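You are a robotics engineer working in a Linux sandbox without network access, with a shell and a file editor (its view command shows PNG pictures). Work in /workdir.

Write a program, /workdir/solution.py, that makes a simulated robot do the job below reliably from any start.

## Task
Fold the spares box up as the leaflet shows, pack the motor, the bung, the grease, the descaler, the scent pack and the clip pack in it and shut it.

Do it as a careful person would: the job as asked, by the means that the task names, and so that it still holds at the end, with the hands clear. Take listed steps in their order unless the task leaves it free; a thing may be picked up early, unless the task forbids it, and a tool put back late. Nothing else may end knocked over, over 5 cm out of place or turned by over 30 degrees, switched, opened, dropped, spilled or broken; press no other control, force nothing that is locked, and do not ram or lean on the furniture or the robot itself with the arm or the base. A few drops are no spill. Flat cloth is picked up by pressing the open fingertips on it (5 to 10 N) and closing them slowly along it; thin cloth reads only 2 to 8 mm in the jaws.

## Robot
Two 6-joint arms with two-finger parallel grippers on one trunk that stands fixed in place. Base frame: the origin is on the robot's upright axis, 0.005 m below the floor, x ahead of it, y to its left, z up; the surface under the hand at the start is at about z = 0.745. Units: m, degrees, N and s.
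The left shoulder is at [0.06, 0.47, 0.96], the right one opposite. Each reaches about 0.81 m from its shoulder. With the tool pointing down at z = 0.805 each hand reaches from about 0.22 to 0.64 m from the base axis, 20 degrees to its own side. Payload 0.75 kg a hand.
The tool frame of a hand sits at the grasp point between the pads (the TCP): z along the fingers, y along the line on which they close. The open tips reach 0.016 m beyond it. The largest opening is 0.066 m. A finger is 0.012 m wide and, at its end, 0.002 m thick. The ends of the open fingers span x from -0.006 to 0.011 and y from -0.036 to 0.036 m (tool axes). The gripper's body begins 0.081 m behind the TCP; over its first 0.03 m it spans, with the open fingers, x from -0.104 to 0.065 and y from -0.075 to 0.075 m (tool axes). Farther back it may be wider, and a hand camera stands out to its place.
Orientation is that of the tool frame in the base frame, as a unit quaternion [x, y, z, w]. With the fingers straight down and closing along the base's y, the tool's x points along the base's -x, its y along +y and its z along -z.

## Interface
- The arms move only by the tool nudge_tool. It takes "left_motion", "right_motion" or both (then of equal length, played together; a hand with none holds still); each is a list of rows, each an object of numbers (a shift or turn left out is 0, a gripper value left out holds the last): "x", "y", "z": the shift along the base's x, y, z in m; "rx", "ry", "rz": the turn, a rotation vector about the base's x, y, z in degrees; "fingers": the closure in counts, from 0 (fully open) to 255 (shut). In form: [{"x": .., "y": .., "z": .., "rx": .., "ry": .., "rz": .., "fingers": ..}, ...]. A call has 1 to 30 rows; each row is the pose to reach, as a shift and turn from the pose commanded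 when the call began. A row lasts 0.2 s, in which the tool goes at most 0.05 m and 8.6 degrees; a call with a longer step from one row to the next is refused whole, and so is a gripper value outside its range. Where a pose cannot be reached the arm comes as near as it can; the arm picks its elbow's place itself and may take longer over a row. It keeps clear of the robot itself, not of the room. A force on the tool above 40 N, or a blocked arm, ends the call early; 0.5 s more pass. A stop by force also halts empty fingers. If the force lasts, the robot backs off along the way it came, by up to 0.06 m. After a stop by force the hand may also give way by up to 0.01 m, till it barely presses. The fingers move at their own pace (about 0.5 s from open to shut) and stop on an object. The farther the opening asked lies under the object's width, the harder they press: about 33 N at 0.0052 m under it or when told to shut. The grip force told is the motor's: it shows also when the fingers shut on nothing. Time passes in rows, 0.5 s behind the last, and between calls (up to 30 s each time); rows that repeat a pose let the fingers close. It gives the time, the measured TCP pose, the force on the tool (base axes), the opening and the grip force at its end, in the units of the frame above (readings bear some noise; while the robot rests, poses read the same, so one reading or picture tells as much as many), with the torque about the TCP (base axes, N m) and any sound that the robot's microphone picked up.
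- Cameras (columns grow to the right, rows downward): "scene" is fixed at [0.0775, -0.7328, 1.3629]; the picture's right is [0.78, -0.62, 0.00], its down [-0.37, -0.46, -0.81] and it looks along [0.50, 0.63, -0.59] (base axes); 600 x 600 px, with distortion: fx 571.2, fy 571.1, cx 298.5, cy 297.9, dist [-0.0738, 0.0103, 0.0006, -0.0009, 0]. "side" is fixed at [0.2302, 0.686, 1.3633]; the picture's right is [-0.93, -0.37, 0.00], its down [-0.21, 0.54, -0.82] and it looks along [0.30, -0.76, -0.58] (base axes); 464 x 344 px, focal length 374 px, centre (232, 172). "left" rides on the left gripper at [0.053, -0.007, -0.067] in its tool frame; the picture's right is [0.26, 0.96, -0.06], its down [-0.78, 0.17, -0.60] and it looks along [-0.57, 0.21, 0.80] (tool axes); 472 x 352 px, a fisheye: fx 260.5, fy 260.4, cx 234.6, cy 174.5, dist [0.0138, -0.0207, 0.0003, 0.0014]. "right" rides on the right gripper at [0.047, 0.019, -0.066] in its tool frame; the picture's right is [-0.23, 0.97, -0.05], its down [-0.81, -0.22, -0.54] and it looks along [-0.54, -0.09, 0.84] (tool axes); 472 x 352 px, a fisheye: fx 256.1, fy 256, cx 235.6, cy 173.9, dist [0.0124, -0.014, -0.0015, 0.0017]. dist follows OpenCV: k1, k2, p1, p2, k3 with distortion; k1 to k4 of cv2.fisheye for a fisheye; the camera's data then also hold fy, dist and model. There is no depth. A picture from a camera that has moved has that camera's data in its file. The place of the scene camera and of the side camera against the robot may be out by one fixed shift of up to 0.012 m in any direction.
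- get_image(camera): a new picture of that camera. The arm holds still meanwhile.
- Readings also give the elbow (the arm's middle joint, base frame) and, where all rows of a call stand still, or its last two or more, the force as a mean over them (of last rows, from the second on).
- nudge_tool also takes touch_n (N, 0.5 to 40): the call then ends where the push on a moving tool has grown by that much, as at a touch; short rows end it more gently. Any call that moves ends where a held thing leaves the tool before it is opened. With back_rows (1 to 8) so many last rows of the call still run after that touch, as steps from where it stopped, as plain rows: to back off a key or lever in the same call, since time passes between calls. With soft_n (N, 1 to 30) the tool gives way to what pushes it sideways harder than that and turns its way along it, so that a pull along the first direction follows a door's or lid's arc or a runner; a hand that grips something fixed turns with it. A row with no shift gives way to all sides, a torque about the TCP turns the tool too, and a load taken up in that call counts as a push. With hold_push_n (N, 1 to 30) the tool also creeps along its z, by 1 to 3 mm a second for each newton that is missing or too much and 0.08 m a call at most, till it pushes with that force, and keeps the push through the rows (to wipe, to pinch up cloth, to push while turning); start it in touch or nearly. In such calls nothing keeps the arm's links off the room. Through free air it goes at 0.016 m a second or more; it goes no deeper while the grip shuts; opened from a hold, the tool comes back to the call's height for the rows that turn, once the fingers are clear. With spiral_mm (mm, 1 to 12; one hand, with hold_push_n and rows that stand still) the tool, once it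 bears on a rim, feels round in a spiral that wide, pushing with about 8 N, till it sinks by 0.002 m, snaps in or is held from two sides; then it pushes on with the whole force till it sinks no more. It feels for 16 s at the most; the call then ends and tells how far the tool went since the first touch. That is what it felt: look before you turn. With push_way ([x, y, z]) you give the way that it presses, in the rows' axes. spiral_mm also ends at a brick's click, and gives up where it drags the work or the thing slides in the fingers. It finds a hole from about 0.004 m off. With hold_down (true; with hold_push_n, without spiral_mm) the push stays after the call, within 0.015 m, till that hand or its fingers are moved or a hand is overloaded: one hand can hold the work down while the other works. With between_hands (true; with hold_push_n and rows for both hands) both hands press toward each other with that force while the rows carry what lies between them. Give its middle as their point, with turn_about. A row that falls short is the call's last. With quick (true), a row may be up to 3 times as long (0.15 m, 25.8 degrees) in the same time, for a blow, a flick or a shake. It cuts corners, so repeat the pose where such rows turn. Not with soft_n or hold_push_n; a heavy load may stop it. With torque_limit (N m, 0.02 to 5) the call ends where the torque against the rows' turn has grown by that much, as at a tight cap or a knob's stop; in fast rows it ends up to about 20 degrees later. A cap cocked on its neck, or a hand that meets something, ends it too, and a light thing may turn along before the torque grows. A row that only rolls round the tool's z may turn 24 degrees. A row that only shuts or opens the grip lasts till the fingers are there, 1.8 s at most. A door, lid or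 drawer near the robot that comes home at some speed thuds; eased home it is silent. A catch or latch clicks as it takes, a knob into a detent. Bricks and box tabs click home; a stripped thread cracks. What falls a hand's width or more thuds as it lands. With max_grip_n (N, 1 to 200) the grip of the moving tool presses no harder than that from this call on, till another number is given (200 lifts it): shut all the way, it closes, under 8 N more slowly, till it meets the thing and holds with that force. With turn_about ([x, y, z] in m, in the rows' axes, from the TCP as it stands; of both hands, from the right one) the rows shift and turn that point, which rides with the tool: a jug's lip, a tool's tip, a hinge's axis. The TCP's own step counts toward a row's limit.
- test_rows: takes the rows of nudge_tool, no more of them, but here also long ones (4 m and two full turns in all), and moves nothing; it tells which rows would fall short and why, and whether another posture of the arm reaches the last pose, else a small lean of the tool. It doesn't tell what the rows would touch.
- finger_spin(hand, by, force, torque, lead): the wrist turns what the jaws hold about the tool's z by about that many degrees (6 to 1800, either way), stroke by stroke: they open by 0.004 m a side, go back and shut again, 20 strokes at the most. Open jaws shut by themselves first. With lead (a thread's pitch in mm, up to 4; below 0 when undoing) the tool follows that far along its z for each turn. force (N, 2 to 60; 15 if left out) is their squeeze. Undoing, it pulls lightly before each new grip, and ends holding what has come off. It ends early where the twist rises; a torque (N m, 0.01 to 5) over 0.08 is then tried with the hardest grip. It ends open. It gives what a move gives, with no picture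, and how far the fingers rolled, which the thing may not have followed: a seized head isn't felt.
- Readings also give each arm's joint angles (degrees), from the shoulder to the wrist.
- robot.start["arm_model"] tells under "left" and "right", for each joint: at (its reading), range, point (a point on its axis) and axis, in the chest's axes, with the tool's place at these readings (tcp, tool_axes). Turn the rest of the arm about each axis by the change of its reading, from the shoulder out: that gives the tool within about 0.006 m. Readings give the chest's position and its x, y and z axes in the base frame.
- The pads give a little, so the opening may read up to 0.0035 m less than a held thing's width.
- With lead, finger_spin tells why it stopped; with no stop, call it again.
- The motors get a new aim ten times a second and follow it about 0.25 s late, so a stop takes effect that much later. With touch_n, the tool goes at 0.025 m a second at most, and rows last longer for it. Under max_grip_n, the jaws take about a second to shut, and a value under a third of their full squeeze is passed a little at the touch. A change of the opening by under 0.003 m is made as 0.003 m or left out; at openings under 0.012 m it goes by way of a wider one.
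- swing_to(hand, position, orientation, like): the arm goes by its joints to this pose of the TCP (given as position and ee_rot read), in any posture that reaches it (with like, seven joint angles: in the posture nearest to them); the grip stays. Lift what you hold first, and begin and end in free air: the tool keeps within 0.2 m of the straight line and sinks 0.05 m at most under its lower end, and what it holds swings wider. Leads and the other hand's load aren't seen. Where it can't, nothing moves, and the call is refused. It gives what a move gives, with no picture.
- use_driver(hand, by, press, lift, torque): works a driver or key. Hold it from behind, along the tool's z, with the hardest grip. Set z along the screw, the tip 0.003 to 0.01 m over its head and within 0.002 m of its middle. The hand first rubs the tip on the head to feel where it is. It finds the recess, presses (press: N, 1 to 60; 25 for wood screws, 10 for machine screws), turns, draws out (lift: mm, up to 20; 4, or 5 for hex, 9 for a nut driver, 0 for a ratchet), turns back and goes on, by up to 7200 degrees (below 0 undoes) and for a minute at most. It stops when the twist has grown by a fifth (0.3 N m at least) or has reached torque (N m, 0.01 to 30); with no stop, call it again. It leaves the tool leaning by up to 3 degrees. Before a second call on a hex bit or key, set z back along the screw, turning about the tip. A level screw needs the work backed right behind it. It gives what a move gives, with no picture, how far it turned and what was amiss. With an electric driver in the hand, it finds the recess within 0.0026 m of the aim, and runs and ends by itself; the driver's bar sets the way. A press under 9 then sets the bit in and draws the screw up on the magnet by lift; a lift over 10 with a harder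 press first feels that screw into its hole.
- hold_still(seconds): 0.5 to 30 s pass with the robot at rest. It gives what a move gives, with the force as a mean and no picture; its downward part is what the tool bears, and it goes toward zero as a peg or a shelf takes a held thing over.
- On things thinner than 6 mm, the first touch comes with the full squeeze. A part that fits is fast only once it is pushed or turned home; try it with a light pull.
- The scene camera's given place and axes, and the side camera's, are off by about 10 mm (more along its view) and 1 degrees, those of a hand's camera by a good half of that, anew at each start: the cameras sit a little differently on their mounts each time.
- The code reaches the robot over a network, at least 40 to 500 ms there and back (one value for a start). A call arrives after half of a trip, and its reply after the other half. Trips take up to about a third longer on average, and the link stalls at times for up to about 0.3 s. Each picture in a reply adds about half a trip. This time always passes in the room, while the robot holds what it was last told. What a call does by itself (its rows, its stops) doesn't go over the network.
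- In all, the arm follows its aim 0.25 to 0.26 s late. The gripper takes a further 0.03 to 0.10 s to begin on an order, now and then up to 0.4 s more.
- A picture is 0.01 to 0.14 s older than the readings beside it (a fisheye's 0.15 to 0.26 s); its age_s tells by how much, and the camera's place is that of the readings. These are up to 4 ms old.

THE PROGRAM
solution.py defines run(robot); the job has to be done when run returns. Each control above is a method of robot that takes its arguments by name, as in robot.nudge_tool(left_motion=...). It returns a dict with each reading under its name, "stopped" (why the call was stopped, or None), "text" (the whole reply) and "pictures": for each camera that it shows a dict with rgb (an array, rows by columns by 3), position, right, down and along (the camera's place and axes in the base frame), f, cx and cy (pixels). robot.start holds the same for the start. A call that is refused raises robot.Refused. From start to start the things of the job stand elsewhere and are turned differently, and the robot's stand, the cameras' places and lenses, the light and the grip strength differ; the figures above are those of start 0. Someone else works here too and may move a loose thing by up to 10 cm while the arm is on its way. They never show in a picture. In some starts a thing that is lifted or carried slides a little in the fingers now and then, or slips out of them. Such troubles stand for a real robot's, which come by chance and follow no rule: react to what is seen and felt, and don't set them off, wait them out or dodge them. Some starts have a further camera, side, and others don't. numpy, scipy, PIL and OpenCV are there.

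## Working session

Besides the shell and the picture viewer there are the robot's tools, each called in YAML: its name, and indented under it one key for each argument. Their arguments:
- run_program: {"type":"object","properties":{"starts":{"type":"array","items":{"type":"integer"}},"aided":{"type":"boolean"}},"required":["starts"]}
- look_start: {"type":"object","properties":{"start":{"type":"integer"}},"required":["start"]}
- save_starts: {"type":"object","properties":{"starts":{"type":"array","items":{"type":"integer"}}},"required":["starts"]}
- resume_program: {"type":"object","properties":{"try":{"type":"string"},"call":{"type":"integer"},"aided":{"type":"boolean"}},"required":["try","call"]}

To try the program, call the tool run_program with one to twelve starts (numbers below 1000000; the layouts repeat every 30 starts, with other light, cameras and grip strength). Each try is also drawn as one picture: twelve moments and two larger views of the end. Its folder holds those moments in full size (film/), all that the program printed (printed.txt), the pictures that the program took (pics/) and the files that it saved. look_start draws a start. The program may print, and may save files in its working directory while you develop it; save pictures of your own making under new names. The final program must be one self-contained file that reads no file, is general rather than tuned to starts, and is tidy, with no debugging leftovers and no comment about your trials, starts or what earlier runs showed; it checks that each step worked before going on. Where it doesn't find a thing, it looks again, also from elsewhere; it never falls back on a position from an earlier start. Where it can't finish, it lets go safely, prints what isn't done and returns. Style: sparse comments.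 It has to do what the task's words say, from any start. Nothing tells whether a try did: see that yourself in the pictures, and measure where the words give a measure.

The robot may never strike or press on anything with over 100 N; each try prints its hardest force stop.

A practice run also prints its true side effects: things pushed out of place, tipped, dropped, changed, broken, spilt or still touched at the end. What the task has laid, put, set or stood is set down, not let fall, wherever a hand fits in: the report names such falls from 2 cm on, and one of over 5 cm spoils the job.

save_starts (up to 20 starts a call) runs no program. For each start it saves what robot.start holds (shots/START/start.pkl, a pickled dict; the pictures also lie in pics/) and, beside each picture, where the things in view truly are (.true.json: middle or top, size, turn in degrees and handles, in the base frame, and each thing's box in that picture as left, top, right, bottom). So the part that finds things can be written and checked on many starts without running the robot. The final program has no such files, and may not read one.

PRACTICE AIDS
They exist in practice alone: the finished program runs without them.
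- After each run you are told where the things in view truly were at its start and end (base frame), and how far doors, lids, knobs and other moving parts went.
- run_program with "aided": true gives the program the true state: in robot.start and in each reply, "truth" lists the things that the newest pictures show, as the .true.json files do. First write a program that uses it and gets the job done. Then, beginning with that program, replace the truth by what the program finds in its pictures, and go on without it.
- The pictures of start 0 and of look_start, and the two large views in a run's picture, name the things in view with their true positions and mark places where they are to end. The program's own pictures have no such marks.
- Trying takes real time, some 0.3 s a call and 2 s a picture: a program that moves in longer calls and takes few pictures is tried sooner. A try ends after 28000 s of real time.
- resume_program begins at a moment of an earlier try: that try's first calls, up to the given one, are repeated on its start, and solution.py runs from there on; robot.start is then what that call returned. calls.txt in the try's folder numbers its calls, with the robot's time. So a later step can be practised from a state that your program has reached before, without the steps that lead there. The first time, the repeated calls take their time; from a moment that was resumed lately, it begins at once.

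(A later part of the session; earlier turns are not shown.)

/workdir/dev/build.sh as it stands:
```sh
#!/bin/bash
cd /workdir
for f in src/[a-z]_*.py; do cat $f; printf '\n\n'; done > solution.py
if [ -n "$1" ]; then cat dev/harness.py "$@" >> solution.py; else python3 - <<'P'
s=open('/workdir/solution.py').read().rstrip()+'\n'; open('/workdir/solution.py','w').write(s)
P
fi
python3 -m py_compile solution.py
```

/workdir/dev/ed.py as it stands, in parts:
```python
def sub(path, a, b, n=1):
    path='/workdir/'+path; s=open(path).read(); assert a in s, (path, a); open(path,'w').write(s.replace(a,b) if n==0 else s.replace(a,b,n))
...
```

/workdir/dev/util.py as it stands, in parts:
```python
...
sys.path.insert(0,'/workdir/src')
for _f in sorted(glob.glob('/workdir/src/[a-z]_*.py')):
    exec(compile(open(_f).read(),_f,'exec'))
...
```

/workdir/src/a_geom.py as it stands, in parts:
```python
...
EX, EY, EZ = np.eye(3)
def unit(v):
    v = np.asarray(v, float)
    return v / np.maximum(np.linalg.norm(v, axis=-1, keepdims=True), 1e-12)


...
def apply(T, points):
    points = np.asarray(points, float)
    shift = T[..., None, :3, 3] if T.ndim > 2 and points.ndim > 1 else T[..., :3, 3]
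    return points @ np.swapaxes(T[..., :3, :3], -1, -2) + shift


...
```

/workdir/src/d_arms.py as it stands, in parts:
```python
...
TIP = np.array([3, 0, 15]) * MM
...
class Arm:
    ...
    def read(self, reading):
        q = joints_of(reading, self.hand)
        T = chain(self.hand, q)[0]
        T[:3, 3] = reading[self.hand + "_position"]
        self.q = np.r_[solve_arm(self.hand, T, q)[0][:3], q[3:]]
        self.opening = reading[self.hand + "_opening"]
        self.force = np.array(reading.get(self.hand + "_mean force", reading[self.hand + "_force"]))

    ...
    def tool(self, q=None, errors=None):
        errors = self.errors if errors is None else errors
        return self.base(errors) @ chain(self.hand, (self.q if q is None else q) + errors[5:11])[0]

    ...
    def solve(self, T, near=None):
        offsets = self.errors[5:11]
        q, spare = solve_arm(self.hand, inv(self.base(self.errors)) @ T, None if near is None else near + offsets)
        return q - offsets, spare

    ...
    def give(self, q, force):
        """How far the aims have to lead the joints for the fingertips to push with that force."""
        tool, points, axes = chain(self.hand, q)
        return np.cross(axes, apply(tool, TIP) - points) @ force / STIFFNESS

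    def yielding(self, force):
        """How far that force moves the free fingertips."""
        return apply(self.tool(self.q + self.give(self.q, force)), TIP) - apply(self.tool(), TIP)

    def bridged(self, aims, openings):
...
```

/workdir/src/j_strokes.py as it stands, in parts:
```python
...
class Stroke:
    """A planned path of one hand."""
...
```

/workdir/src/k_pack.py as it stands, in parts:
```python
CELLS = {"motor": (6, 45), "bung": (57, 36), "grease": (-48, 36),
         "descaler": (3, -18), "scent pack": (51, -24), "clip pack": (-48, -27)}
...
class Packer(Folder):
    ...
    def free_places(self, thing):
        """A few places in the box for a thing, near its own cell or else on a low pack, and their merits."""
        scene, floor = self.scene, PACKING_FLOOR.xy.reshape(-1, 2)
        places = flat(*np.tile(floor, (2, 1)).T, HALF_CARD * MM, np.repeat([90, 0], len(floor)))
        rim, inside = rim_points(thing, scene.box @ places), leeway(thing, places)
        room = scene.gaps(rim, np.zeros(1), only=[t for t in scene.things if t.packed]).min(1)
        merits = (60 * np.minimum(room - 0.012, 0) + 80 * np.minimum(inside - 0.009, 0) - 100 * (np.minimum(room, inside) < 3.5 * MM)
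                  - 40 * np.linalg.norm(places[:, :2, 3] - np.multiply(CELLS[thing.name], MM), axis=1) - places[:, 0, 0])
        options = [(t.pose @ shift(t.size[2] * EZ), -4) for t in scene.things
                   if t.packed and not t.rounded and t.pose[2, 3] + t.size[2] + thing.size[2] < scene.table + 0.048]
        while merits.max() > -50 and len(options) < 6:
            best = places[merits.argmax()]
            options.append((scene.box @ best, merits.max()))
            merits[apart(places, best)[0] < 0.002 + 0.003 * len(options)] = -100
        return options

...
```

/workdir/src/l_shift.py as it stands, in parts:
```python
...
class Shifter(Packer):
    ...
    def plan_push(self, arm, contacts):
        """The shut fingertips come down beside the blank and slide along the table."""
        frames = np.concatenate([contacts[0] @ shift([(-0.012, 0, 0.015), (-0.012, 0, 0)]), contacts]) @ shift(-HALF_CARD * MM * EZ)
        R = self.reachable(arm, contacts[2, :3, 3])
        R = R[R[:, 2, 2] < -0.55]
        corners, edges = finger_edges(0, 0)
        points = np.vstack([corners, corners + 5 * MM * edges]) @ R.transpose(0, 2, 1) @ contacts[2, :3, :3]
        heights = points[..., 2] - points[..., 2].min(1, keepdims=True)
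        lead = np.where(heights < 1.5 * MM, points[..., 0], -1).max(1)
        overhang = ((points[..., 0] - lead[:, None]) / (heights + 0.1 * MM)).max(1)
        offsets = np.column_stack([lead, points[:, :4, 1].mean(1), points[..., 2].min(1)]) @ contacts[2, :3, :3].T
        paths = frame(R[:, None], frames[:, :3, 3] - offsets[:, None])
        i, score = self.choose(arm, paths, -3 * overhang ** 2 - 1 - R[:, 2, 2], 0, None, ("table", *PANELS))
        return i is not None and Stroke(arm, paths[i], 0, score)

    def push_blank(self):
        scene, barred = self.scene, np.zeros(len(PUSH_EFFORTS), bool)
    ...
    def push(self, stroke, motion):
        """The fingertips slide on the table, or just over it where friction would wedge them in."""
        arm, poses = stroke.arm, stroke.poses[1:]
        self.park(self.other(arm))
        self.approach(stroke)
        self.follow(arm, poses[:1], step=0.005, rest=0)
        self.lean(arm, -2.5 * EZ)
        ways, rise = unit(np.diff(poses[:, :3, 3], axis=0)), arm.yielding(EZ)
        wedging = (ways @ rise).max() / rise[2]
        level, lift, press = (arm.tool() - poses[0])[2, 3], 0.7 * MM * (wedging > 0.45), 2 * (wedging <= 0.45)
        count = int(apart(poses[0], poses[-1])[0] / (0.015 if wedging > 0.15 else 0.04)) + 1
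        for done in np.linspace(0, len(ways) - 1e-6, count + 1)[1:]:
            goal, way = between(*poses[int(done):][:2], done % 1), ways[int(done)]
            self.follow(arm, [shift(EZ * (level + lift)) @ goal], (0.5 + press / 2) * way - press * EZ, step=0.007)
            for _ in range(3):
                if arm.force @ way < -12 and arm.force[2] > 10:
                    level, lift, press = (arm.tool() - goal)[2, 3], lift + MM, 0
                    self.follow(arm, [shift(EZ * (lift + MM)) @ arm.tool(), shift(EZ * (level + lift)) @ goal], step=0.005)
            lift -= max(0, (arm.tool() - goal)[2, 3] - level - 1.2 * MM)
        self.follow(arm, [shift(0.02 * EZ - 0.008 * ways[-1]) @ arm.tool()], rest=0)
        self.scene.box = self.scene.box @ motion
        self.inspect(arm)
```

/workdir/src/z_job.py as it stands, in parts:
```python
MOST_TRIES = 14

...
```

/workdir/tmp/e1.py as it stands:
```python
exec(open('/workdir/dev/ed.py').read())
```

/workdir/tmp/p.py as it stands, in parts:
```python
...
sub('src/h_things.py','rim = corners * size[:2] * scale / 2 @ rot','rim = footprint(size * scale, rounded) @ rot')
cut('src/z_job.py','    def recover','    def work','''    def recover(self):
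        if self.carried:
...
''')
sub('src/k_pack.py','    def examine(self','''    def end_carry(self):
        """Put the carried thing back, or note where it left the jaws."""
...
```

```bash
cd /workdir && cat src/j_strokes.py && cat src/f_plan.py
```

```text
CREASE_MOMENT = 0.75


def lowest(R, corners):
    """For each orientation, the corner that lies lowest."""
    heights = R[..., 2, :] @ corners.T
    weights = np.exp((heights.min(-1, keepdims=True) - heights) / (0.5 * MM))
    return weights @ corners / weights.sum(-1, keepdims=True)


def placed(R, tool_points, places):
    return frame(R, places - (R @ tool_points[..., None])[..., 0])


def pairs(R, options):
    """Every orientation with every option."""
    options = np.asarray(options, float)
    return np.repeat(R, len(options), 0), np.tile(options, (len(R),) + (1,) * (options.ndim - 1))


def extent(crease, names):
    """Low and high corner of flat panels in the frame of a crease."""
    points = np.vstack([np.insert(PANELS[name][3], 2, 0, 1) for name in names])
    points = apply(inv(CREASES[crease]), points)
    return points.min(0), points.max(0)


def moment(name):
    low, high = extent(name, [name])
    return CREASE_MOMENT * (high[2] - low[2])


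def sprung_back(angle):
    return float(np.clip(0.7 * (angle - 15), 0, 0.55 * angle))


def leaning(most):
    """Tool orientations in a panel's frame with the jaws on its faces, leaning along its crease."""
    return np.array([aim([-np.cos(a), 0, np.sin(a)], [s * np.sin(a), 0, s * np.cos(a)])
                     for a in np.radians(range(-most, most + 1, 5)) for s in (-1, 1)])


def needed(*strokes):
    """The best of the strokes that could be planned."""
    if not any(strokes):
        raise Trouble("there is no room for the hand")
    return max(filter(None, strokes), key=lambda stroke: stroke.score)


class Stroke:
    """A planned path of one hand."""

    def __init__(self, arm, poses, opening, score, **more):
        self.arm, self.poses, self.opening, self.score = arm, poses, opening, score
        self.route = arm.solve(poses, arm.solve(poses[len(poses) // 2])[0])[0]
        self.balls = arm_balls(arm, self.route, opening)
        self.__dict__.update(more)


class Folder(Tracker):
    """Holding the card down, prying panels off the table and bending them."""

    def begin(self, stroke, exact=False):
        self.travel(stroke.arm, stroke.poses[0], stroke.opening, exact, stroke.route[0])

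    def approach(self, stroke, exact=False):
        """Begin a stroke on the loose box, and make sure with the other hand's camera that it is still there."""
        self.begin(stroke, exact)
        self.confirm(self.other(stroke.arm))

    def plan_hold(self, arm, spots, strokes=()):
        """Fingertips on one of the spots of the bottom, clear of the other hand's strokes."""
        spots = np.insert(np.array(spots, float), 2, HALF_CARD, 1) * MM
        R = self.reachable(arm, apply(self.scene.box, spots.mean(0)))
        R, spots = pairs(R[R[:, 2, 2] < -0.6], spots)
        down = placed(R, lowest(R, finger_edges(0, 0)[0]), apply(self.scene.box, spots))
        merit = R[:, 2, 2] - 8 * np.linalg.norm(spots - spots[0], axis=1)
        states = [{}] + [state for stroke in strokes for state in stroke.states[::-2]]
        avoid = (np.vstack([s.balls[0] for s in strokes]), strokes[0].balls[1]) if strokes else None
        i, score = self.choose(arm, np.stack([shift(EZ * 0.015) @ down] + [down] * len(states), 1), merit, 0,
                               [{}] + states, ("table", "bottom"), 0, avoid)
        return i is not None and Stroke(arm, np.array([shift(EZ * 0.015) @ down[i], down[i]]), 0, score)

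    def hold(self, stroke, force):
        self.approach(stroke)
        stroke.arm.holds = "bottom"
        self.follow(stroke.arm, stroke.poses[1:], step=0.006, rest=0)
        self.lean(stroke.arm, -EZ * force, 0.3)

    def plan_pinch(self, arm, name, panels, spots, opening, avoid=None, motion=np.eye(4)):
        """The jaws take a wall by its faces at a spot (radius, depth, place along the crease) and set it upright."""
        grips, at = pairs(leaning(75), np.array(spots) * MM)
        rest = self.scene.angles[name]
        paths = self.scene.crease(name) @ frame(turned(2, np.radians([rest, rest, 90]))) @ frame(grips, at)[:, None]
        paths[:, 0] = shift(0.045 * EZ) @ paths[:, 0]
        merit = (np.minimum(0, 10 * posture_margin(*arm.solve(motion @ paths[:, 1])) - 5)
                 - 0.5 * grips[:, 2, 2] ** 2 - 10 * np.linalg.norm(at - at[0], axis=1))
        i, score = self.choose(arm, paths, merit, [opening, opening, 3 * MM], [{}, {}, {name: 90}], panels, 0, avoid)
        return i is not None and Stroke(arm, paths[i], opening, score, name=name)

    def pinch(self, stroke, thinnest=1 * MM, thickest=5 * MM):
        arm = stroke.arm
        self.follow(arm, stroke.poses[1:2])
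        arm.holds = stroke.name
        self.fingers(arm, 0, max_grip_n=200)
        if not thinnest < arm.opening < thickest:
            raise Trouble("the jaws missed the card")

    def let_go(self, arm):
        held, arm.holds = arm.holds, None
        if held:
            self.follow(arm, [arm.tool()], rest=0)
            if held != "bottom":
                self.fingers(arm, arm.opening + 0.02)
            self.follow(arm, [shift(EZ * (0.015 if held == "bottom" else 0.045)) @ arm.tool()], rest=0)

    def back_off(self, arm):
        """Get a hand clear wherever its stroke was broken off."""
        if arm.holds or self.clearance(arm, [arm.q], arm.opening)[0] > 0.015:
            return self.let_go(arm)
        self.follow(arm, [arm.tool()], opening=min(MAX_OPENING, arm.opening + 0.025) * (arm.asked > 0))
        self.draw_back(arm)

    def withdraw(self, arm):
        self.let_go(arm)
        self.park(arm)

    def single_handed(self, planner):
        """Begin the stroke of the arm that is better placed for it, with the other arm out of the way."""
        for arm in self.arms.values():
            self.let_go(arm)
        stroke = needed(*map(planner, self.arms.values()))
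        self.park(self.other(stroke.arm))
        self.approach(stroke)
        return stroke

    def braced(self, arm, planner, spots, force):
        """The arm's stroke, with the other hand holding the bottom down at one of the spots."""
        other, free = self.other(arm), needed(planner(None))
        if other.holds == "bottom":
            stroke = planner(self.beside(arm))
            if stroke and stroke.score > free.score - 0.7 and all(
                    (self.scene.gaps(*self.beside(arm), state, ("table", "bottom")) > COMFORT / 2).all() for state in stroke.states):
                return stroke
        self.withdraw(arm)
        self.let_go(other)
        self.hold(needed(self.plan_hold(other, spots, [free])), force)
        self.inspect(arm, free.name)
        return needed(planner(self.beside(arm)))

    def plan_pry(self, arm, name, spots, angle, avoid):
        """One finger presses on the cut edge of a flat panel and carries it round the crease."""
        H, length = self.scene.crease(name), extent(name, [name])[1][0]
        angles = np.linspace(0, angle, 4)
        ring = turned(2, np.radians(angles)) @ [length, -MM, 0]
        steps = np.vstack([[length + 7 * MM, 12 * MM, 0], [length + 7 * MM, -HALF_CARD * MM, 0], ring])
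        states = [{name: a} for a in [0, 0, *angles]]
        options = self.reachable(arm, apply(H, [length, 0, np.mean(spots) * MM]))
        best = None
        for finger in (-1, 1):
            corners, _ = finger_edges(finger, MAX_OPENING)
            face = options @ unit([0, -finger, -0.087]) @ H[:3, :3]
            R, along = pairs(options[(face[:, 0] < -0.7) & (face[:, 1] > 0.1) & (face[:, 1] < 0.55)], spots)
            face = R @ unit([0, -finger, -0.087]) @ H[:3, :3]
            tips = lowest(R, corners[::2])
            places = apply(H, steps + along[:, None, None] * EZ * MM)
            paths = placed(R[:, None], tips[:, None], places)
            edges = (R @ finger_edges(finger, 0)[1][::2].T).transpose(0, 2, 1) @ H[:3, :3]
            ahead = -((R @ (corners[::2].sum(0) - 2 * tips)[..., None])[..., 0] @ H[:3, 0])
            merit = (-6 * (face[:, 1] - 0.27) ** 2 - 3 * face[:, 2] ** 2 - 0.005 * abs(along - spots[0])
                     - 8 * np.maximum(0, 0.1 - edges[..., 0].min(1)) - np.maximum(0, ahead / MM))
            i, score = self.choose(arm, paths, merit, MAX_OPENING, states, ("table", *PANELS), finger, avoid,
                                   best.score if best else -np.inf)
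            if i is not None:
                best = Stroke(arm, paths[i], MAX_OPENING, score, name=name, states=states, tip=tips[i], angle=angle,
                              length=length)
        return best

    def pry(self, stroke, thrust):
        arm, H = stroke.arm, self.scene.crease(stroke.name)
        out = H[:3, 0]
        self.begin(stroke, exact=True)
        self.follow(arm, [shift(-EZ * MM) @ stroke.poses[1]], step=0.005, rest=0)
        self.lean(arm, -3 * EZ)
        level = shift(EZ * (apply(arm.tool(), stroke.tip) - apply(stroke.poses[2], stroke.tip)))
        self.follow(arm, [level @ stroke.poses[2]] * 2, [-1.5 * EZ - 1.5 * out, -1.5 * EZ - 0.7 * thrust * out], step=0.003, rest=0)
        for hop in (1, 2, 3, 0):
            self.lean(arm, -2 * EZ - thrust * out)
            start = apply(arm.tool(), stroke.tip)
            short = (start - apply(stroke.poses[2], stroke.tip)) @ out
            if short < 3 * MM or not hop:
                break
            self.follow(arm, shift(hop * MM * EZ) @ [arm.tool(), level @ stroke.poses[2]], step=0.003)
        if short < -0.02:
            raise Trouble("the finger slid over the card")
        turns = H[:3, :3] @ turned(2, np.radians(np.r_[1, 2, 4, 7, np.linspace(10, stroke.angle, 6)]))
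        places = start + stroke.length * (turns[:, :, 0] - out)
        forces = turns[:, :, 1] * moment(stroke.name) / stroke.length
        forces[:4] -= np.outer([3, 2, 1, 0.5], EZ)
        forces -= turns[:, :, 0] * thrust * (1 + 0.7 * turns[:, 2:, 0])
        poses = placed(stroke.poses[2, :3, :3], stroke.tip, places)
        self.follow(arm, poses, forces, step=stroke.length / 14)
        self.follow(arm, [poses[-2], poses[-3], shift(turns[-3, :, 0] * 0.012) @ poses[-3]],
                    [forces[-2] / 2, 0 * EZ, 0 * EZ])
        self.scene.angles[stroke.name] = sprung_back(stroke.angle)

    def plan_wedge(self, arm, ear, angle, avoid=None):
        """One finger slides in under a raised ear as far as the side wall, and lifts that."""
        name = PANELS[ear][0]
        H = self.scene.crease(name)
        end = extent(name, [ear])
        end = np.sign(end[0][2]) * np.sort(np.abs([end[0][2], end[1][2]]))
        inward, floor = -np.sign(end[0]) * EZ, 1 * MM
        angles = np.linspace(0, angle, 4)
        under = np.array([40 * MM, floor, end[0]]) + inward * 6 * MM
        before = np.array([30 * MM, floor, end[1]]) - inward * 10 * MM
        steps = np.vstack([before + EY * 0.012, before, turned(2, np.radians(angles)) @ under])
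        states = [{name: a} for a in [0, 0, *angles]]
        options = self.reachable(arm, apply(H, under))
        best = None
        for finger in (-1, 1):
            face = options @ unit([0, -finger, -0.087]) @ H[:3, :3]
            way = options[:, :, 2] @ H[:3, :3]
            usable = (face[:, 1] > 0.7) & (way @ inward > 0.55)
            R, face, way = options[usable], face[usable], way[usable]
            corners, edges = finger_edges(finger, MAX_OPENING)
            tips = corners.mean(0) + R[:, 2] * (R[:, 2] @ (corners - corners.mean(0)).T).min(1)[:, None]
            paths = placed(R[:, None], tips[:, None], apply(H, steps))
            edges = edges[::2] @ R.transpose(0, 2, 1) @ H[:3, :3] @ rot(EZ, 25)
            steep = (edges[..., 1] / abs(edges[..., 2])).max(1)
            merit = 4 * (face[:, 1] - 1) - 3 * way[:, 0] ** 2 - 2 * np.maximum(0, steep - 0.9)
            i, score = self.choose(arm, paths, merit, MAX_OPENING, states, ("table", *PANELS), finger, avoid,
                                   best.score if best else -np.inf)
            if i is not None:
                best = Stroke(arm, paths[i], MAX_OPENING, score, name=name, states=states, tip=tips[i], angle=angle,
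                              normals=(H[:3, :3] @ turned(2, np.radians(angles)))[:, :, 1],
                              flatten=placed(R[i], tips[i], apply(H, [8 * MM, 7.5 * MM, end[1]] + inward * 10 * MM)))
        return best

    def wedge(self, stroke):
        arm = stroke.arm
        self.begin(stroke, exact=True)
        way, lift = unit((stroke.poses[2] - stroke.poses[1])[:3, 3]), 0
        for k, done in enumerate((0, 0.08, 0.35, 0.6, 0.8, 1, 1, 1, 1)):
            T = between(*stroke.poses[1:3], done)
            self.follow(arm, [shift(lift * EZ) @ T], max(k - 2, 0) * (0.8 * way + 0.3 * EZ), step=0.005)
            miss = apply(T, stroke.tip) - apply(arm.tool(), stroke.tip)
            lift += 0.7 * miss[2]
            if done == 1 and miss @ way < (2 * k - 5) * MM:
                break
        else:
            self.follow(arm, stroke.poses[1::-1])
            raise Trouble("the finger did not get under the side wall")
        self.follow(arm, stroke.poses[3:], stroke.normals[1:] * moment(stroke.name) / 0.036 + 1.5 * way, step=0.004)
        # The ear is pressed flat again, or it would dig in once the side wall is past upright.
        out = shift((stroke.poses[1] - stroke.poses[2])[:3, 3]) @ stroke.poses[-3]
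        over = shift(0.038 * EZ) @ stroke.flatten
        self.follow(arm, [stroke.poses[-2], stroke.poses[-3], out, shift(0.03 * EZ) @ out, over, *[stroke.flatten] * 4, over])
        self.scene.angles[stroke.name] = sprung_back(stroke.angle)

    def plan_sweep(self, arm, name, panels, spots, angle, avoid, lead=12 * MM):
        """A finger pushes on the outer face of panels, at a spot (radius, place along the crease)."""
        H, (low, high) = self.scene.crease(name), extent(name, panels)
        spots = np.array(spots, float) * MM
        start = self.scene.angles[name]
        angles = np.r_[start, start, np.linspace(start, angle, max(3, int((angle - start) / 22) + 2))]
        frames = H @ frame(turned(2, np.radians(angles)))
        states = [{name: a} for a in angles]
        options = self.reachable(arm, apply(frames[len(angles) // 2 + 1], np.insert(spots.mean(0), 1, 0)))
        upright = abs(H[2, 2]) > 0.7
        if upright:
            options = options[abs(options[:, :, 2] @ H[:3, 2]) > 0.8]
        best = None
        for finger in (0, -1, 1):
            opening = MAX_OPENING * abs(finger)
            corners, edges = finger_edges(finger, opening)
            R, at = pairs(options, spots)
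            local = frames[:, :3, :3].transpose(0, 2, 1) @ R[:, None]
            ends = (corners - corners.mean(0)) @ local.transpose(0, 1, 3, 2) + np.insert(at, 1, 0, 1)[:, None, None]
            ways = edges @ local.transpose(0, 1, 3, 2)
            runs = ((np.where(ways > 0, high, low) - ends) / (ways + 1e-9))[..., ::2].min(-1).clip(0, 0.07)
            back = (ends[..., 1] + np.maximum(ways[..., 1], 0) * runs).max(-1)
            slant = (back - ends[..., 1].max(-1)) / np.minimum(high[::2] - at, at - low[::2] + [1, 0]).min(1)[:, None]
< truncated lines 284-287 >
... MM - (R[:, 2] @ (corners - corners.mean(0)).T).min(1)
            cramped = np.maximum(0, floor - places[:, 1, 2]) / lead
            places[:, :2, 2] += cramped[:, None] * lead
            places[:, 0] += unit(frames[0, :3, 0] * [1, 1, 0]) * 0.028 if frames[0, 2, 1] > 0.6 else -R[:, :, 2] * 0.02
            paths = placed(R[:, None], corners.mean(0), places)
            flaws = 0.6 * (slant[:, 2] ** 2 + slant[:, -1] ** 2) + 3 * upright * (slant[:, 2:5] ** 2).mean(1) + cramped ** 2
            i, score = self.choose(arm, paths, np.where(cramped < 0.9, -flaws - 0.1 * abs(finger), -np.inf), opening, states,
                                   ("table", *panels), finger, avoid, best.score if best else -np.inf)
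            if i is not None:
                best = Stroke(arm, paths[i], opening, score, name=name, states=states, tip=corners.mean(0),
                              angles=angles, radius=at[i, 0], normals=frames[:, :3, 1])
        return best

    def sweep(self, stroke, first=1):
        """Bend the crease, from that pose of the stroke on, and ease off."""
        arm, angles = stroke.arm, stroke.angles
        forces = stroke.normals * moment(stroke.name) / stroke.radius * np.clip((angles - angles[0]) / 25, 0, 1)[:, None]
        self.follow(arm, stroke.poses[first:], forces[first:], step=max(0.007, stroke.radius / 15))
        self.reach(arm, stroke.poses[-1], stroke.normals[-1], np.linalg.norm(forces[-1]) + 3, stroke.radius / 20, stroke.tip, 2)
        self.bends[stroke.name] = angles[-1]
        rest = self.scene.angles[stroke.name] = sprung_back(angles[-1])
        last = max(2, int(np.searchsorted(angles, rest)) - 1)
        away = shift(-stroke.normals[last] * 0.004 - stroke.poses[last, :3, 2] * 0.02) @ stroke.poses[last]
        self.follow(arm, [*stroke.poses[-2:last - 1:-1], away], step=max(0.01, stroke.radius / 12))

    def plan_jaws(self, arm, frames, spots, openings, states, touched, avoid, **more):
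        """Fingertips either side of each frame's origin, the hand out along its x, at one of the spots along its z."""
        grips, along = pairs(leaning(50), spots)
        tips = lowest(grips[:, [1, 2, 0]], finger_edges(0, 0)[0])
        paths = frames @ placed(grips, tips, along[:, None] * EZ * MM)[:, None]
        merit = -grips[:, 2, 2] ** 2 - 0.005 * abs(along - spots[0])
        i, score = self.choose(arm, paths, merit, openings, states, touched, 0, avoid)
        return i is not None and Stroke(arm, paths[i], openings[0], score, states=states, openings=np.array(openings),
                                        tip=tips[i], **more)
FINGER_BALLS = np.array([
    (0, 1, 14, 1), (6, 1, 14, 1), (-1, 3, 7, 2.5), (7, 3, 7, 2.5), (-3, 4, -1, 3.5), (8, 4, -1, 3.5),
    (-6, 6, -10, 5), (9, 6, -10, 5), (-10, 9, -21, 6.5), (12, 9, -21, 6.5), (-14, 11, -33, 8), (15, 11, -33, 8),
    (-20, 14, -47, 9), (21, 14, -47, 9), (-10, 16, -63, 13), (10, 16, -63, 13)]) * MM
BODY_BALLS = np.array(
    [(x, y, -85, 16) for x in (-9, 9) for y in (-62, -37, -12, 12, 37, 62)]
    + [(52, -12, -78, 13), (52, 12, -78, 13), (32, 0, -82, 14), (-92, -10, -112, 20), (-92, 10, -112, 20),
       (-60, 0, -121, 18), (-15, 0, -115, 30), (0, 0, -155, 32), (0, 0, -200, 42)]) * MM
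FOREARM_BALLS = np.linspace(0, 0.85, 6)
COMFORT = np.r_[np.tile(5 * MM - 0.08 * FINGER_BALLS[:, 2], 2), [12 * MM] * (len(BODY_BALLS) + len(FOREARM_BALLS))]
STAND_FRONT, STAND_TOP = 0.183, 0.86


def hand_balls(opening):
    finger = FINGER_BALLS + [0, opening / 2, 0, 0]
    return np.vstack([finger, finger * [1, -1, 1, 1], BODY_BALLS])


def finger_edges(finger, opening):
    """Tip corners and edge directions of the finger on the +y or -y side, or of both as one (0)."""
    flanks = [(finger, 0, 0.087), (finger, 2 * MM, 0.4)] if finger else [(-1, 2 * MM, 0.4), (1, 2 * MM, 0.4)]
    corners = [(TIP[0] + x * 5 * MM, s * (opening / 2 + y), 16 * MM) for x in (-1, 1) for s, y, _ in flanks]
    return np.array(corners), np.array([(0.35 * x, s * slope, -1) for x in (-1, 1) for s, _, slope in flanks])


def arm_balls(arm, route, opening):
    """Centres (..., balls, 3) and radii of spheres that cover the hand and the forearm."""
    balls = hand_balls(opening)
    tool, points, _ = chain(arm.hand, np.asarray(route) + arm.errors[5:11])
    forearm = points[..., 2:3, :] + FOREARM_BALLS[:, None] * (points[..., 3:4, :] - points[..., 2:3, :])
    centres = np.concatenate([apply(tool, balls[:, :3]), forearm, apply(tool, arm.load[:, :3])], -2)
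    return apply(arm.base(arm.errors), centres), np.r_[balls[:, 3], [0.04] * len(FOREARM_BALLS), arm.load[:, 3]]


def block_distance(points, low, high, rounded=False):
    d = np.maximum(low - points, points - high)
    if rounded:
        d[..., 0], d[..., 1] = np.hypot(points[..., 0], points[..., 1]) - high[0], -1
    outside = np.maximum(d, 0)
    return (np.sqrt(np.einsum("...i,...i", outside, outside))
            + np.minimum(np.maximum(np.maximum(d[..., 0], d[..., 1]), d[..., 2]), 0))


class Thing:
    """A block or a disc that stands on the origin of its pose."""

    packed = staged = doubted = False

    def __init__(self, name, pose, size, rounded):
        self.name, self.pose, self.size, self.rounded = name, pose, np.array(size), rounded

    def block(self):
        return self.pose, self.size * [-0.5, -0.5, 0], self.size * [0.5, 0.5, 1], self.rounded

    def balls(self):
        radius = self.size.min() / 2
        return np.array([(*(self.size / 2 - radius) * [x, y, 0] + EZ * radius, radius)
                         for x in (-1, 0, 1) for y in (-1, 1)])


class Scene:
    """What is known of the table and the things on it."""

    def __init__(self):
        self.box = None
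        self.angles = dict.fromkeys(PANELS, 0.0)
        self.table = NOMINAL_TABLE
        self.blocks = {"leaflet": (frame(rot(EY, 15), [0.58, 0, NOMINAL_TABLE]), [0, -0.5, 0], [0.3, 0.5, 0.32])}
        self.things = []
        self.inland = None

    def crease(self, name, angles=None):
        """Frame of a panel's crease: x out along the unfolded panel, y its inner normal, z the axis."""
        parent = panel_frames({**self.angles, **(angles or {})})[PANELS[name][0]]
        return self.box @ parent @ CREASES[name]

    def gaps(self, centres, radii, angles=None, touched=(), finger=0, ignored=(), only=None):
        """Distance of each sphere from the nearest obstacle; the finger may meet what is touched."""
        blocks = {"table": (np.eye(4), [-9, -9, 0], [9, 9, self.table]),
                  "stand": (np.eye(4), [-1, -1, 0], [STAND_FRONT, 1, STAND_TOP]), **self.blocks}
        if self.box is not None:
            frames = panel_frames({**self.angles, **(angles or {})})
            blocks.update({name: (self.box @ frames[name], *SLABS[name]) for name in PANELS})
        exempt = np.zeros(len(radii))
        exempt[len(FINGER_BALLS) * (finger < 0):len(FINGER_BALLS) * (2 - (finger > 0))] = 1
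        nearest = np.ones(centres.shape[:-1])
        blocks.update({thing: thing.block() for thing in self.things})
        for name in set(blocks if only is None else only) - set(ignored):
            pose, *shape = blocks[name]
            distance = block_distance(apply(inv(pose), centres.reshape(-1, 3)), *shape).reshape(nearest.shape)
            nearest = np.minimum(nearest, distance + exempt * (name in touched))
        return nearest - radii


def ball_gaps(centres, radii, others, other_radii):
    other_radii = np.broadcast_to(other_radii, others.shape[:-1]).ravel()
    others = others.reshape(-1, 3)
    squares = (centres ** 2).sum(-1)[..., None] + (others ** 2).sum(-1) - 2 * centres @ others.T
    return (np.sqrt(np.maximum(squares, 0)) - other_radii).min(-1) - radii


def joint_line(arm, a, b, step=0.02, turn=5.5):
    if a[4] * b[4] < 0:
        # The wrist goes through its straight posture with the other joints at rest.
        across = np.tile(a + (b - a) * a[4] / (a[4] - b[4]), (4, 1))
        across[:, 4] = np.radians(np.linspace(-10, 10, 4)) * np.sign(b[4])
        return [*joint_line(arm, a, across[0]), *across[1:], *joint_line(arm, across[-1], b)]
    move = np.abs(b - a)
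    count = int(np.ceil(max(np.degrees(move).max() / turn, apart(arm.tool(a), arm.tool(b))[0] / step, 1)))
    while True:
        line = np.linspace(a, b, count + 1)
        poses = chain(arm.hand, line)[0]
        excess = (np.transpose(apart(poses[:-1], poses[1:])) / [1.4 * step, 1.15 * turn]).max()
        if excess <= 1:
            return line[1:]
        count = int(np.ceil(count * excess))


class Mover(Rig):
    """Moves through free air that keep clear of the scene and of the other arm."""

    def __init__(self, robot):
        super().__init__(robot)
        self.scene = Scene()
        self.random = np.random.default_rng(0)

    def beside(self, arm):
        """The room that the other arm takes."""
        other = self.other(arm)
        return arm_balls(other, other.q, other.opening)

    def clearance(self, arm, route, opening):
        balls = arm_balls(arm, route, opening)
        return np.minimum(self.scene.gaps(*balls), ball_gaps(*balls, *self.beside(arm)) - 8 * MM).min(-1)

    def reachable(self, arm, point):
        """The orientations with which the fingertips can be brought to a point."""
        return ORIENTATIONS[posture_margin(*arm.solve(frame(ORIENTATIONS, point - ORIENTATIONS @ TIP))) > -0.4]

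    def choose(self, arm, paths, merit, opening, states=None, touched=(), finger=0, avoid=None, floor=-np.inf):
        """Index and score of the best of many paths (paths, steps, 4, 4); states are the folds at each step."""
        def bonus(margin):
            return np.where(margin > 0, -2 * (1 - np.minimum(margin, 1)) ** 2, -np.inf)

        q, spare = arm.solve(paths, arm.solve(paths[:, paths.shape[1] // 2])[0][:, None])
        scores = merit + bonus(posture_margin(q, spare).min(1)) - 0.1 * (q[..., 3] ** 2).max(1)
        order = np.argsort(-scores)
        best = None, floor
        for first in range(0, min(len(order), 4000), 100):
            batch = order[first:first + 100]
            batch = batch[scores[batch] > best[1]]
            room = np.ones(len(batch))
            for k in range(paths.shape[1]):
                if len(batch):
                    balls = arm_balls(arm, q[batch, k], np.broadcast_to(opening, paths.shape[1])[k])
                    gaps = self.scene.gaps(*balls, states and states[k], touched, finger)
                    if avoid:
                        gaps = np.minimum(gaps, (ball_gaps(*balls, *avoid) - 12 * MM) * COMFORT / (25 * MM))
                    room = np.minimum(room, (gaps / COMFORT).min(1))
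                    batch, room = (v[scores[batch] + bonus(room) > best[1]] for v in (batch, room))
            if len(batch):
                rated = scores[batch] + bonus(room)
                best = batch[rated.argmax()], rated.max()
        return best

    def _detours(self, arm, goal):
        def moved(q, up, back):
            T = arm.tool(q)
            wrist = T[:3, 3] - T[:3, 2] * WRIST - arm.shoulder
            shifted = wrist + EZ * up - unit(wrist * [1, 1, 0]) * back
            shifted *= min(1, 0.595 / np.linalg.norm(shifted))
            raised = arm.solve(frame(T[:3, :3], T[:3, 3] + shifted - wrist), q)[0]
            return raised if posture_margin(raised, 1) > 0 else np.r_[raised[:3], q[3:]]

        yield []
        for up, back in ((0.03, 0), (0.07, 0), (0.07, 0.06), (0.12, 0.03), (0.12, 0.12), (0.2, 0.06), (0.2, 0.18)):
            yield [moved(goal, up, back)]
            yield [moved(arm.q, up, back)]
            yield [moved(arm.q, up, back), moved(goal, up, back)]
        for _ in range(150):
            ends = [moved(q, *self.random.uniform(0, [0.2, 0.15])) for q in (arm.q, goal)]
            for q in ends:
                q[0] += self.random.normal(0, 0.12)
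            middle = moved(sum(ends) / 2, *self.random.uniform(0, [0.1, 0.15]))
            yield [ends[0], middle, ends[1]]

    def plan(self, arm, goal, opening, margin):
        ends = self.clearance(arm, [arm.q, goal], opening)
        places = [arm.tool(q)[:3, 3] for q in (arm.q, goal)]
        best = (-1, None)
        for vias in self._detours(arm, goal):
            if any(posture_margin(q, 1) < -0.3 for q in vias):
                continue
            stops = [arm.q] + vias + [goal]
            route = [q for a, b in zip(stops, stops[1:]) for q in joint_line(arm, a, b)]
            path = arm.tool(np.array(route))[:, :3, 3]
            needed = np.min([np.full(len(route), margin)] + [gap - 3 * MM + 0.2 * np.linalg.norm(path - p, axis=1)
                                                             for gap, p in zip(ends, places)], 0)
            slack = (self.clearance(arm, route, opening) - needed).min()
            if slack > best[0]:
                best = slack, route
            if slack >= 0:
                break
        if best[0] < -0.01:
            raise Trouble("no clear way for the %s arm" % arm.hand)
        return best[1]

    def draw_back(self, arm):
        """Leave a cramped place upward or backward, whichever is freer."""
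        T = arm.tool()
        paths = shift(np.multiply.outer([0.02, 0.035, 0.05], unit([EZ, EZ - T[:3, 2], -T[:3, 2]]))) @ T
        q, spare = arm.solve(paths, arm.q)
        scores = self.clearance(arm, q, arm.opening).sum(0) + np.minimum(posture_margin(q, spare).min(0), 0) + [0.01, 0, 0]
        self.follow(arm, [paths[-1, scores.argmax()]], rest=0)

    def travel(self, arm, T, opening=None, exact=False, near=None):
        goal, spare = arm.solve(T, near)
        if posture_margin(goal, spare) < -0.3:
            raise Trouble("a place is out of the %s arm's reach" % arm.hand)
        opening = arm.asked if opening is None else opening
        if self.clearance(arm, [arm.q], max(opening, arm.opening))[0] < 2 * MM:
            self.draw_back(arm)
        for margin in (0.018, 0.04, 0.03):
            route = [arm.q] + self.plan(arm, goal, max(opening, arm.opening), margin)
            try:
                self.send({arm: arm.aims(route[1:] + route[-1:] * 2)}, None if opening == arm.asked else {arm: [opening]})
            except FellShort:
                continue
            if apart(arm.tool(), T)[0] < (0.01 if len(arm.lags) > 4 else 0.03):
                break
            arm.guess_told()
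        else:
            raise Trouble("the %s arm did not get to its place" % arm.hand)
        if not len(arm.load):
            arm.learn_lag((route[-1] - route[max(0, len(route) - 4)]) * arm.way > np.radians(0.7))
        if exact:
            self.settle(arm, T)

    def park(self, arm):
        """Out of the other hand's way, with the camera toward the middle."""
        T = frame(pointing(-81 * SIDE[arm.hand], 25, 0), [0.35, SIDE[arm.hand] * 0.35, 0.99])
        if apart(arm.tool(), T)[0] > 0.02 or arm.asked < MAX_OPENING - MM:
            self.travel(arm, T, MAX_OPENING)
```

```bash
cd /workdir && cat dev/ed.py && python3 - <<'P'
exec(open('/workdir/dev/ed.py').read())
import re
def rep(f,a,b):
    s=open('/workdir/src/'+f).read(); assert s.count(a)==1,(f,a,s.count(a)); open('/workdir/src/'+f,'w').write(s.replace(a,b))
rep('k_pack.py','{"motor": (6, 45), "bung": (57, 36), "grease": (-48, 36),','{"motor": (3, 45), "bung": (57, 30), "grease": (-51, 30),')
rep('k_pack.py','- 40 * np.linalg.norm(places','- 50 * np.linalg.norm(places')
rep('k_pack.py','t.size[2] * EZ), -4) for','t.size[2] * EZ), -8) for')
rep('d_arms.py','''    def yielding(self, force):
        """How far that force moves the free fingertips."""
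        return apply(self.tool(self.q + self.give(self.q, force)), TIP) - apply(self.tool(), TIP)
''','''    def yielding(self, force, q=None):
        """How far that force moves the free fingertips."""
        q = self.q if q is None else q
        return apply(self.tool(q + self.give(q, force)), TIP) - apply(self.tool(q), TIP)
''')
rep('l_shift.py','''        return i is not None and Stroke(arm, paths[i], 0, score)

    def push_blank''','''        if i is None:
            return None
        ways, rise = unit(np.diff(contacts[:, :3, 3], axis=0)), arm.yielding(EZ, arm.solve(paths[i, 1])[0])
        wedging = (ways @ rise).max() / rise[2]
        return Stroke(arm, paths[i], 0, score - 2 * max(0, wedging - 0.5), wedging=wedging)

    def push_blank''')
P
grep -n "wedging" src/l_shift.py; grep -h "push_blank" runs/085*/trace.txt | cut -c1-150 | head -40
```

```text
def sub(path, a, b, n=1):
    path='/workdir/'+path; s=open(path).read(); assert a in s, (path, a); open(path,'w').write(s.replace(a,b) if n==0 else s.replace(a,b,n))
def cut(path, a, b, new=''):
    path='/workdir/'+path; s=open(path).read(); i=s.index(a); j=s.index(b,i+1) if b else len(s); open(path,'w').write(s[:i]+new+s[j:]); return s[i:j]
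83:        wedging = (ways @ rise).max() / rise[2]
84:        return Stroke(arm, paths[i], 0, score - 2 * max(0, wedging - 0.5), wedging=wedging)
112:        wedging = (ways @ rise).max() / rise[2]
113:        level, lift, press = (arm.tool() - poses[0])[2, 3], 0.7 * MM * (wedging > 0.45), 2 * (wedging <= 0.45)
114:        count = int(apart(poses[0], poses[-1])[0] / (0.015 if wedging > 0.15 else 0.04)) + 1
#95 push_blank  L-1.3 [386 11 -12]
#108 push_blank  R-0.4 [409 9 -6]
#118 push_blank  L-0.1 [398 2 0]
#144 push_blank  L-0.2 [384 -26 -5]
#162 push_blank  R-0.1 [389 -1 -3]
#174 push_blank  R-0.2 [399 -2 -1]
#120 push_blank  L-0.1 [467 54 32]
#140 push_blank  L-0.2 [483 27 29]
#153 push_blank  L-0.1 [487 16 27]
#166 push_blank  L-0.2 [489 16 25]
#177 push_blank  L-0.1 [489 11 25]
#188 push_blank  L-0.1 [491 11 24]
#198 push_blank  L-0.1 [497 -5 24]
#208 push_blank  R-2.3 [420 2 2]
#119 push_blank  L-0.1 [438 -35 19]
#129 push_blank  R-0.1 [408 8 4]
#147 push_blank  R-0.4 [395 8 1]
#96 push_blank  R-0.1 [381 -51 -8]
#108 push_blank  R-0.1 [392 -3 -3]
#81 push_blank  R-0.1 [388 8 3]
#97 push_blank  R-0.1 [393 34 6]
#109 push_blank  R-0.1 [398 36 7]
#118 push_blank  L-0.1 [403 0 2]
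#99 push_blank  L-0.2 !! stopped in row 4 (left hand): the force on the tool passed its limit at 40  !! [399 5 -3]
#111 push_blank  R-0.1 [421 6 3]
#80 push_blank  R-0.1 [465 -3 7]
#92 push_blank  L-2.1 [404 -6 -0]
```

```bash
cd /workdir && python3 - <<'P'
exec(open('/workdir/dev/ed.py').read())
sub('src/l_shift.py','''        ways, rise = unit(np.diff(poses[:, :3, 3], axis=0)), arm.yielding(EZ)
        wedging = (ways @ rise).max() / rise[2]
        level''','''        ways, wedging = unit(np.diff(poses[:, :3, 3], axis=0)), stroke.wedging
        level''')
sub('src/z_job.py','MOST_TRIES = 14','MOST_TRIES = 18')
P
sed -n 66,125p src/l_shift.py; dev/build.sh; export OMP_NUM_THREADS=1; nproc; (for g in "0 3 17" "21 22 8" "11 14 26" "5 13 29"; do python3 dev/dry.py $g > tmp/dry_${g// /_}.txt 2>&1 & done; wait); cat tmp/dry_0_3_17.txt tmp/dry_21_22_8.txt tmp/dry_11_14_26.txt tmp/dry_5_13_29.txt | cut -c1-600
```

```text
    def plan_push(self, arm, contacts):
        """The shut fingertips come down beside the blank and slide along the table."""
        frames = np.concatenate([contacts[0] @ shift([(-0.012, 0, 0.015), (-0.012, 0, 0)]), contacts]) @ shift(-HALF_CARD * MM * EZ)
        R = self.reachable(arm, contacts[2, :3, 3])
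        R = R[R[:, 2, 2] < -0.55]
        corners, edges = finger_edges(0, 0)
        points = np.vstack([corners, corners + 5 * MM * edges]) @ R.transpose(0, 2, 1) @ contacts[2, :3, :3]
        heights = points[..., 2] - points[..., 2].min(1, keepdims=True)
        lead = np.where(heights < 1.5 * MM, points[..., 0], -1).max(1)
        overhang = ((points[..., 0] - lead[:, None]) / (heights + 0.1 * MM)).max(1)
        offsets = np.column_stack([lead, points[:, :4, 1].mean(1), points[..., 2].min(1)]) @ contacts[2, :3, :3].T
        paths = frame(R[:, None], frames[:, :3, 3] - offsets[:, None])
        i, score = self.choose(arm, paths, -3 * overhang ** 2 - 1 - R[:, 2, 2], 0, None, ("table", *PANELS))
        if i is None:
            return None
        ways, rise = unit(np.diff(contacts[:, :3, 3], axis=0)), arm.yielding(EZ, arm.solve(paths[i, 1])[0])
        wedging = (ways @ rise).max() / rise[2]
        return Stroke(arm, paths[i], 0, score - 2 * max(0, wedging - 0.5), wedging=wedging)

    def push_blank(self):
        scene, barred = self.scene, np.zeros(len(PUSH_EFFORTS), bool)
        points = TABLE_GRID.points(scene.table + 0.008)
        gaps = scene.gaps(points, np.zeros(1), only=[*scene.blocks, *scene.things])
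        span = np.min([np.linalg.norm(TABLE_GRID.xy - arm.shoulder[:2], axis=-1) for arm in self.arms.values()], 0)
        footing = (scene.inland > 0.008) & (points[..., 0] > STAND_FRONT + 0.05) & (gaps > 0.022) & (span < 0.73)
        room = np.dstack([gaps > 0.012, scene.inland > 0.05])
        for _ in range(12):
            k = first_push(scene.box, self.first_place, footing, room, barred)
            if k is None:
                break
            strokes = [self.plan_push(arm, scene.box @ PUSH_MOTIONS[k] @ PUSH_CONTACTS[k]) for arm in self.arms.values()]
            stroke = max(filter(None, strokes), key=lambda s: s.score, default=None)
            if stroke and stroke.score > -2.5:
                return self.push(stroke, PUSH_MOTIONS[k, -1])
            barred |= apart(PUSH_CONTACTS, PUSH_CONTACTS[k])[0] < MM
        self.set_aside(min(scene.things, key=lambda t: off_blank(scene.box, t.pose[:3, 3]) + t.staged))

    def push(self, stroke, motion):
        """The fingertips slide on the table, or just over it where friction would wedge them in."""
        arm, poses = stroke.arm, stroke.poses[1:]
        self.park(self.other(arm))
        self.approach(stroke)
        self.follow(arm, poses[:1], step=0.005, rest=0)
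        self.lean(arm, -2.5 * EZ)
        ways, wedging = unit(np.diff(poses[:, :3, 3], axis=0)), stroke.wedging
        level, lift, press = (arm.tool() - poses[0])[2, 3], 0.7 * MM * (wedging > 0.45), 2 * (wedging <= 0.45)
        count = int(apart(poses[0], poses[-1])[0] / (0.015 if wedging > 0.15 else 0.04)) + 1
        for done in np.linspace(0, len(ways) - 1e-6, count + 1)[1:]:
            goal, way = between(*poses[int(done):][:2], done % 1), ways[int(done)]
            self.follow(arm, [shift(EZ * (level + lift)) @ goal], (0.5 + press / 2) * way - press * EZ, step=0.007)
            for _ in range(3):
                if arm.force @ way < -12 and arm.force[2] > 10:
                    level, lift, press = (arm.tool() - goal)[2, 3], lift + MM, 0
                    self.follow(arm, [shift(EZ * (lift + MM)) @ arm.tool(), shift(EZ * (level + lift)) @ goal], step=0.005)
            lift -= max(0, (arm.tool() - goal)[2, 3] - level - 1.2 * MM)
        self.follow(arm, [shift(0.02 * EZ - 0.008 * ways[-1]) @ arm.tool()], rest=0)
        self.scene.box = self.scene.box @ motion
        self.inspect(arm)
1
== 0 x400/400 miss 6: packmotor L-2.2; packscentpack L-5.6; packclippack R-7.7; | 34 s cpu, 1297 s sim
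== 3 x400/400 miss 3: packclippack L-3.4; | 34 s cpu, 1267 s sim
== 17 x400/400 miss 10: push>5 L-1.6; packscentpack L-1.6; | 36 s cpu, 1297 s sim
== 21 x420/400 miss 1: packscentpack R-2.6; | 38 s cpu, 1346 s sim
== 22 x400/400 miss 6: | 36 s cpu, 1279 s sim
== 8 x400/400 miss 5: push>0 L-2.1; | 32 s cpu, 1282 s sim
== 11 x400/400 miss 8: | 37 s cpu, 1307 s sim
== 14 x400/400 miss 1: | 35 s cpu, 1206 s sim
== 26 x400/400 miss 6: push>3 L-2.0; | 33 s cpu, 1236 s sim
== 5 x400/400 miss 6: packscentpack L-1.6; | 34 s cpu, 1295 s sim
== 13 x400/400 miss 6: | 35 s cpu, 1246 s sim
== 29 x400/400 miss 3: | 34 s cpu, 1259 s sim
```

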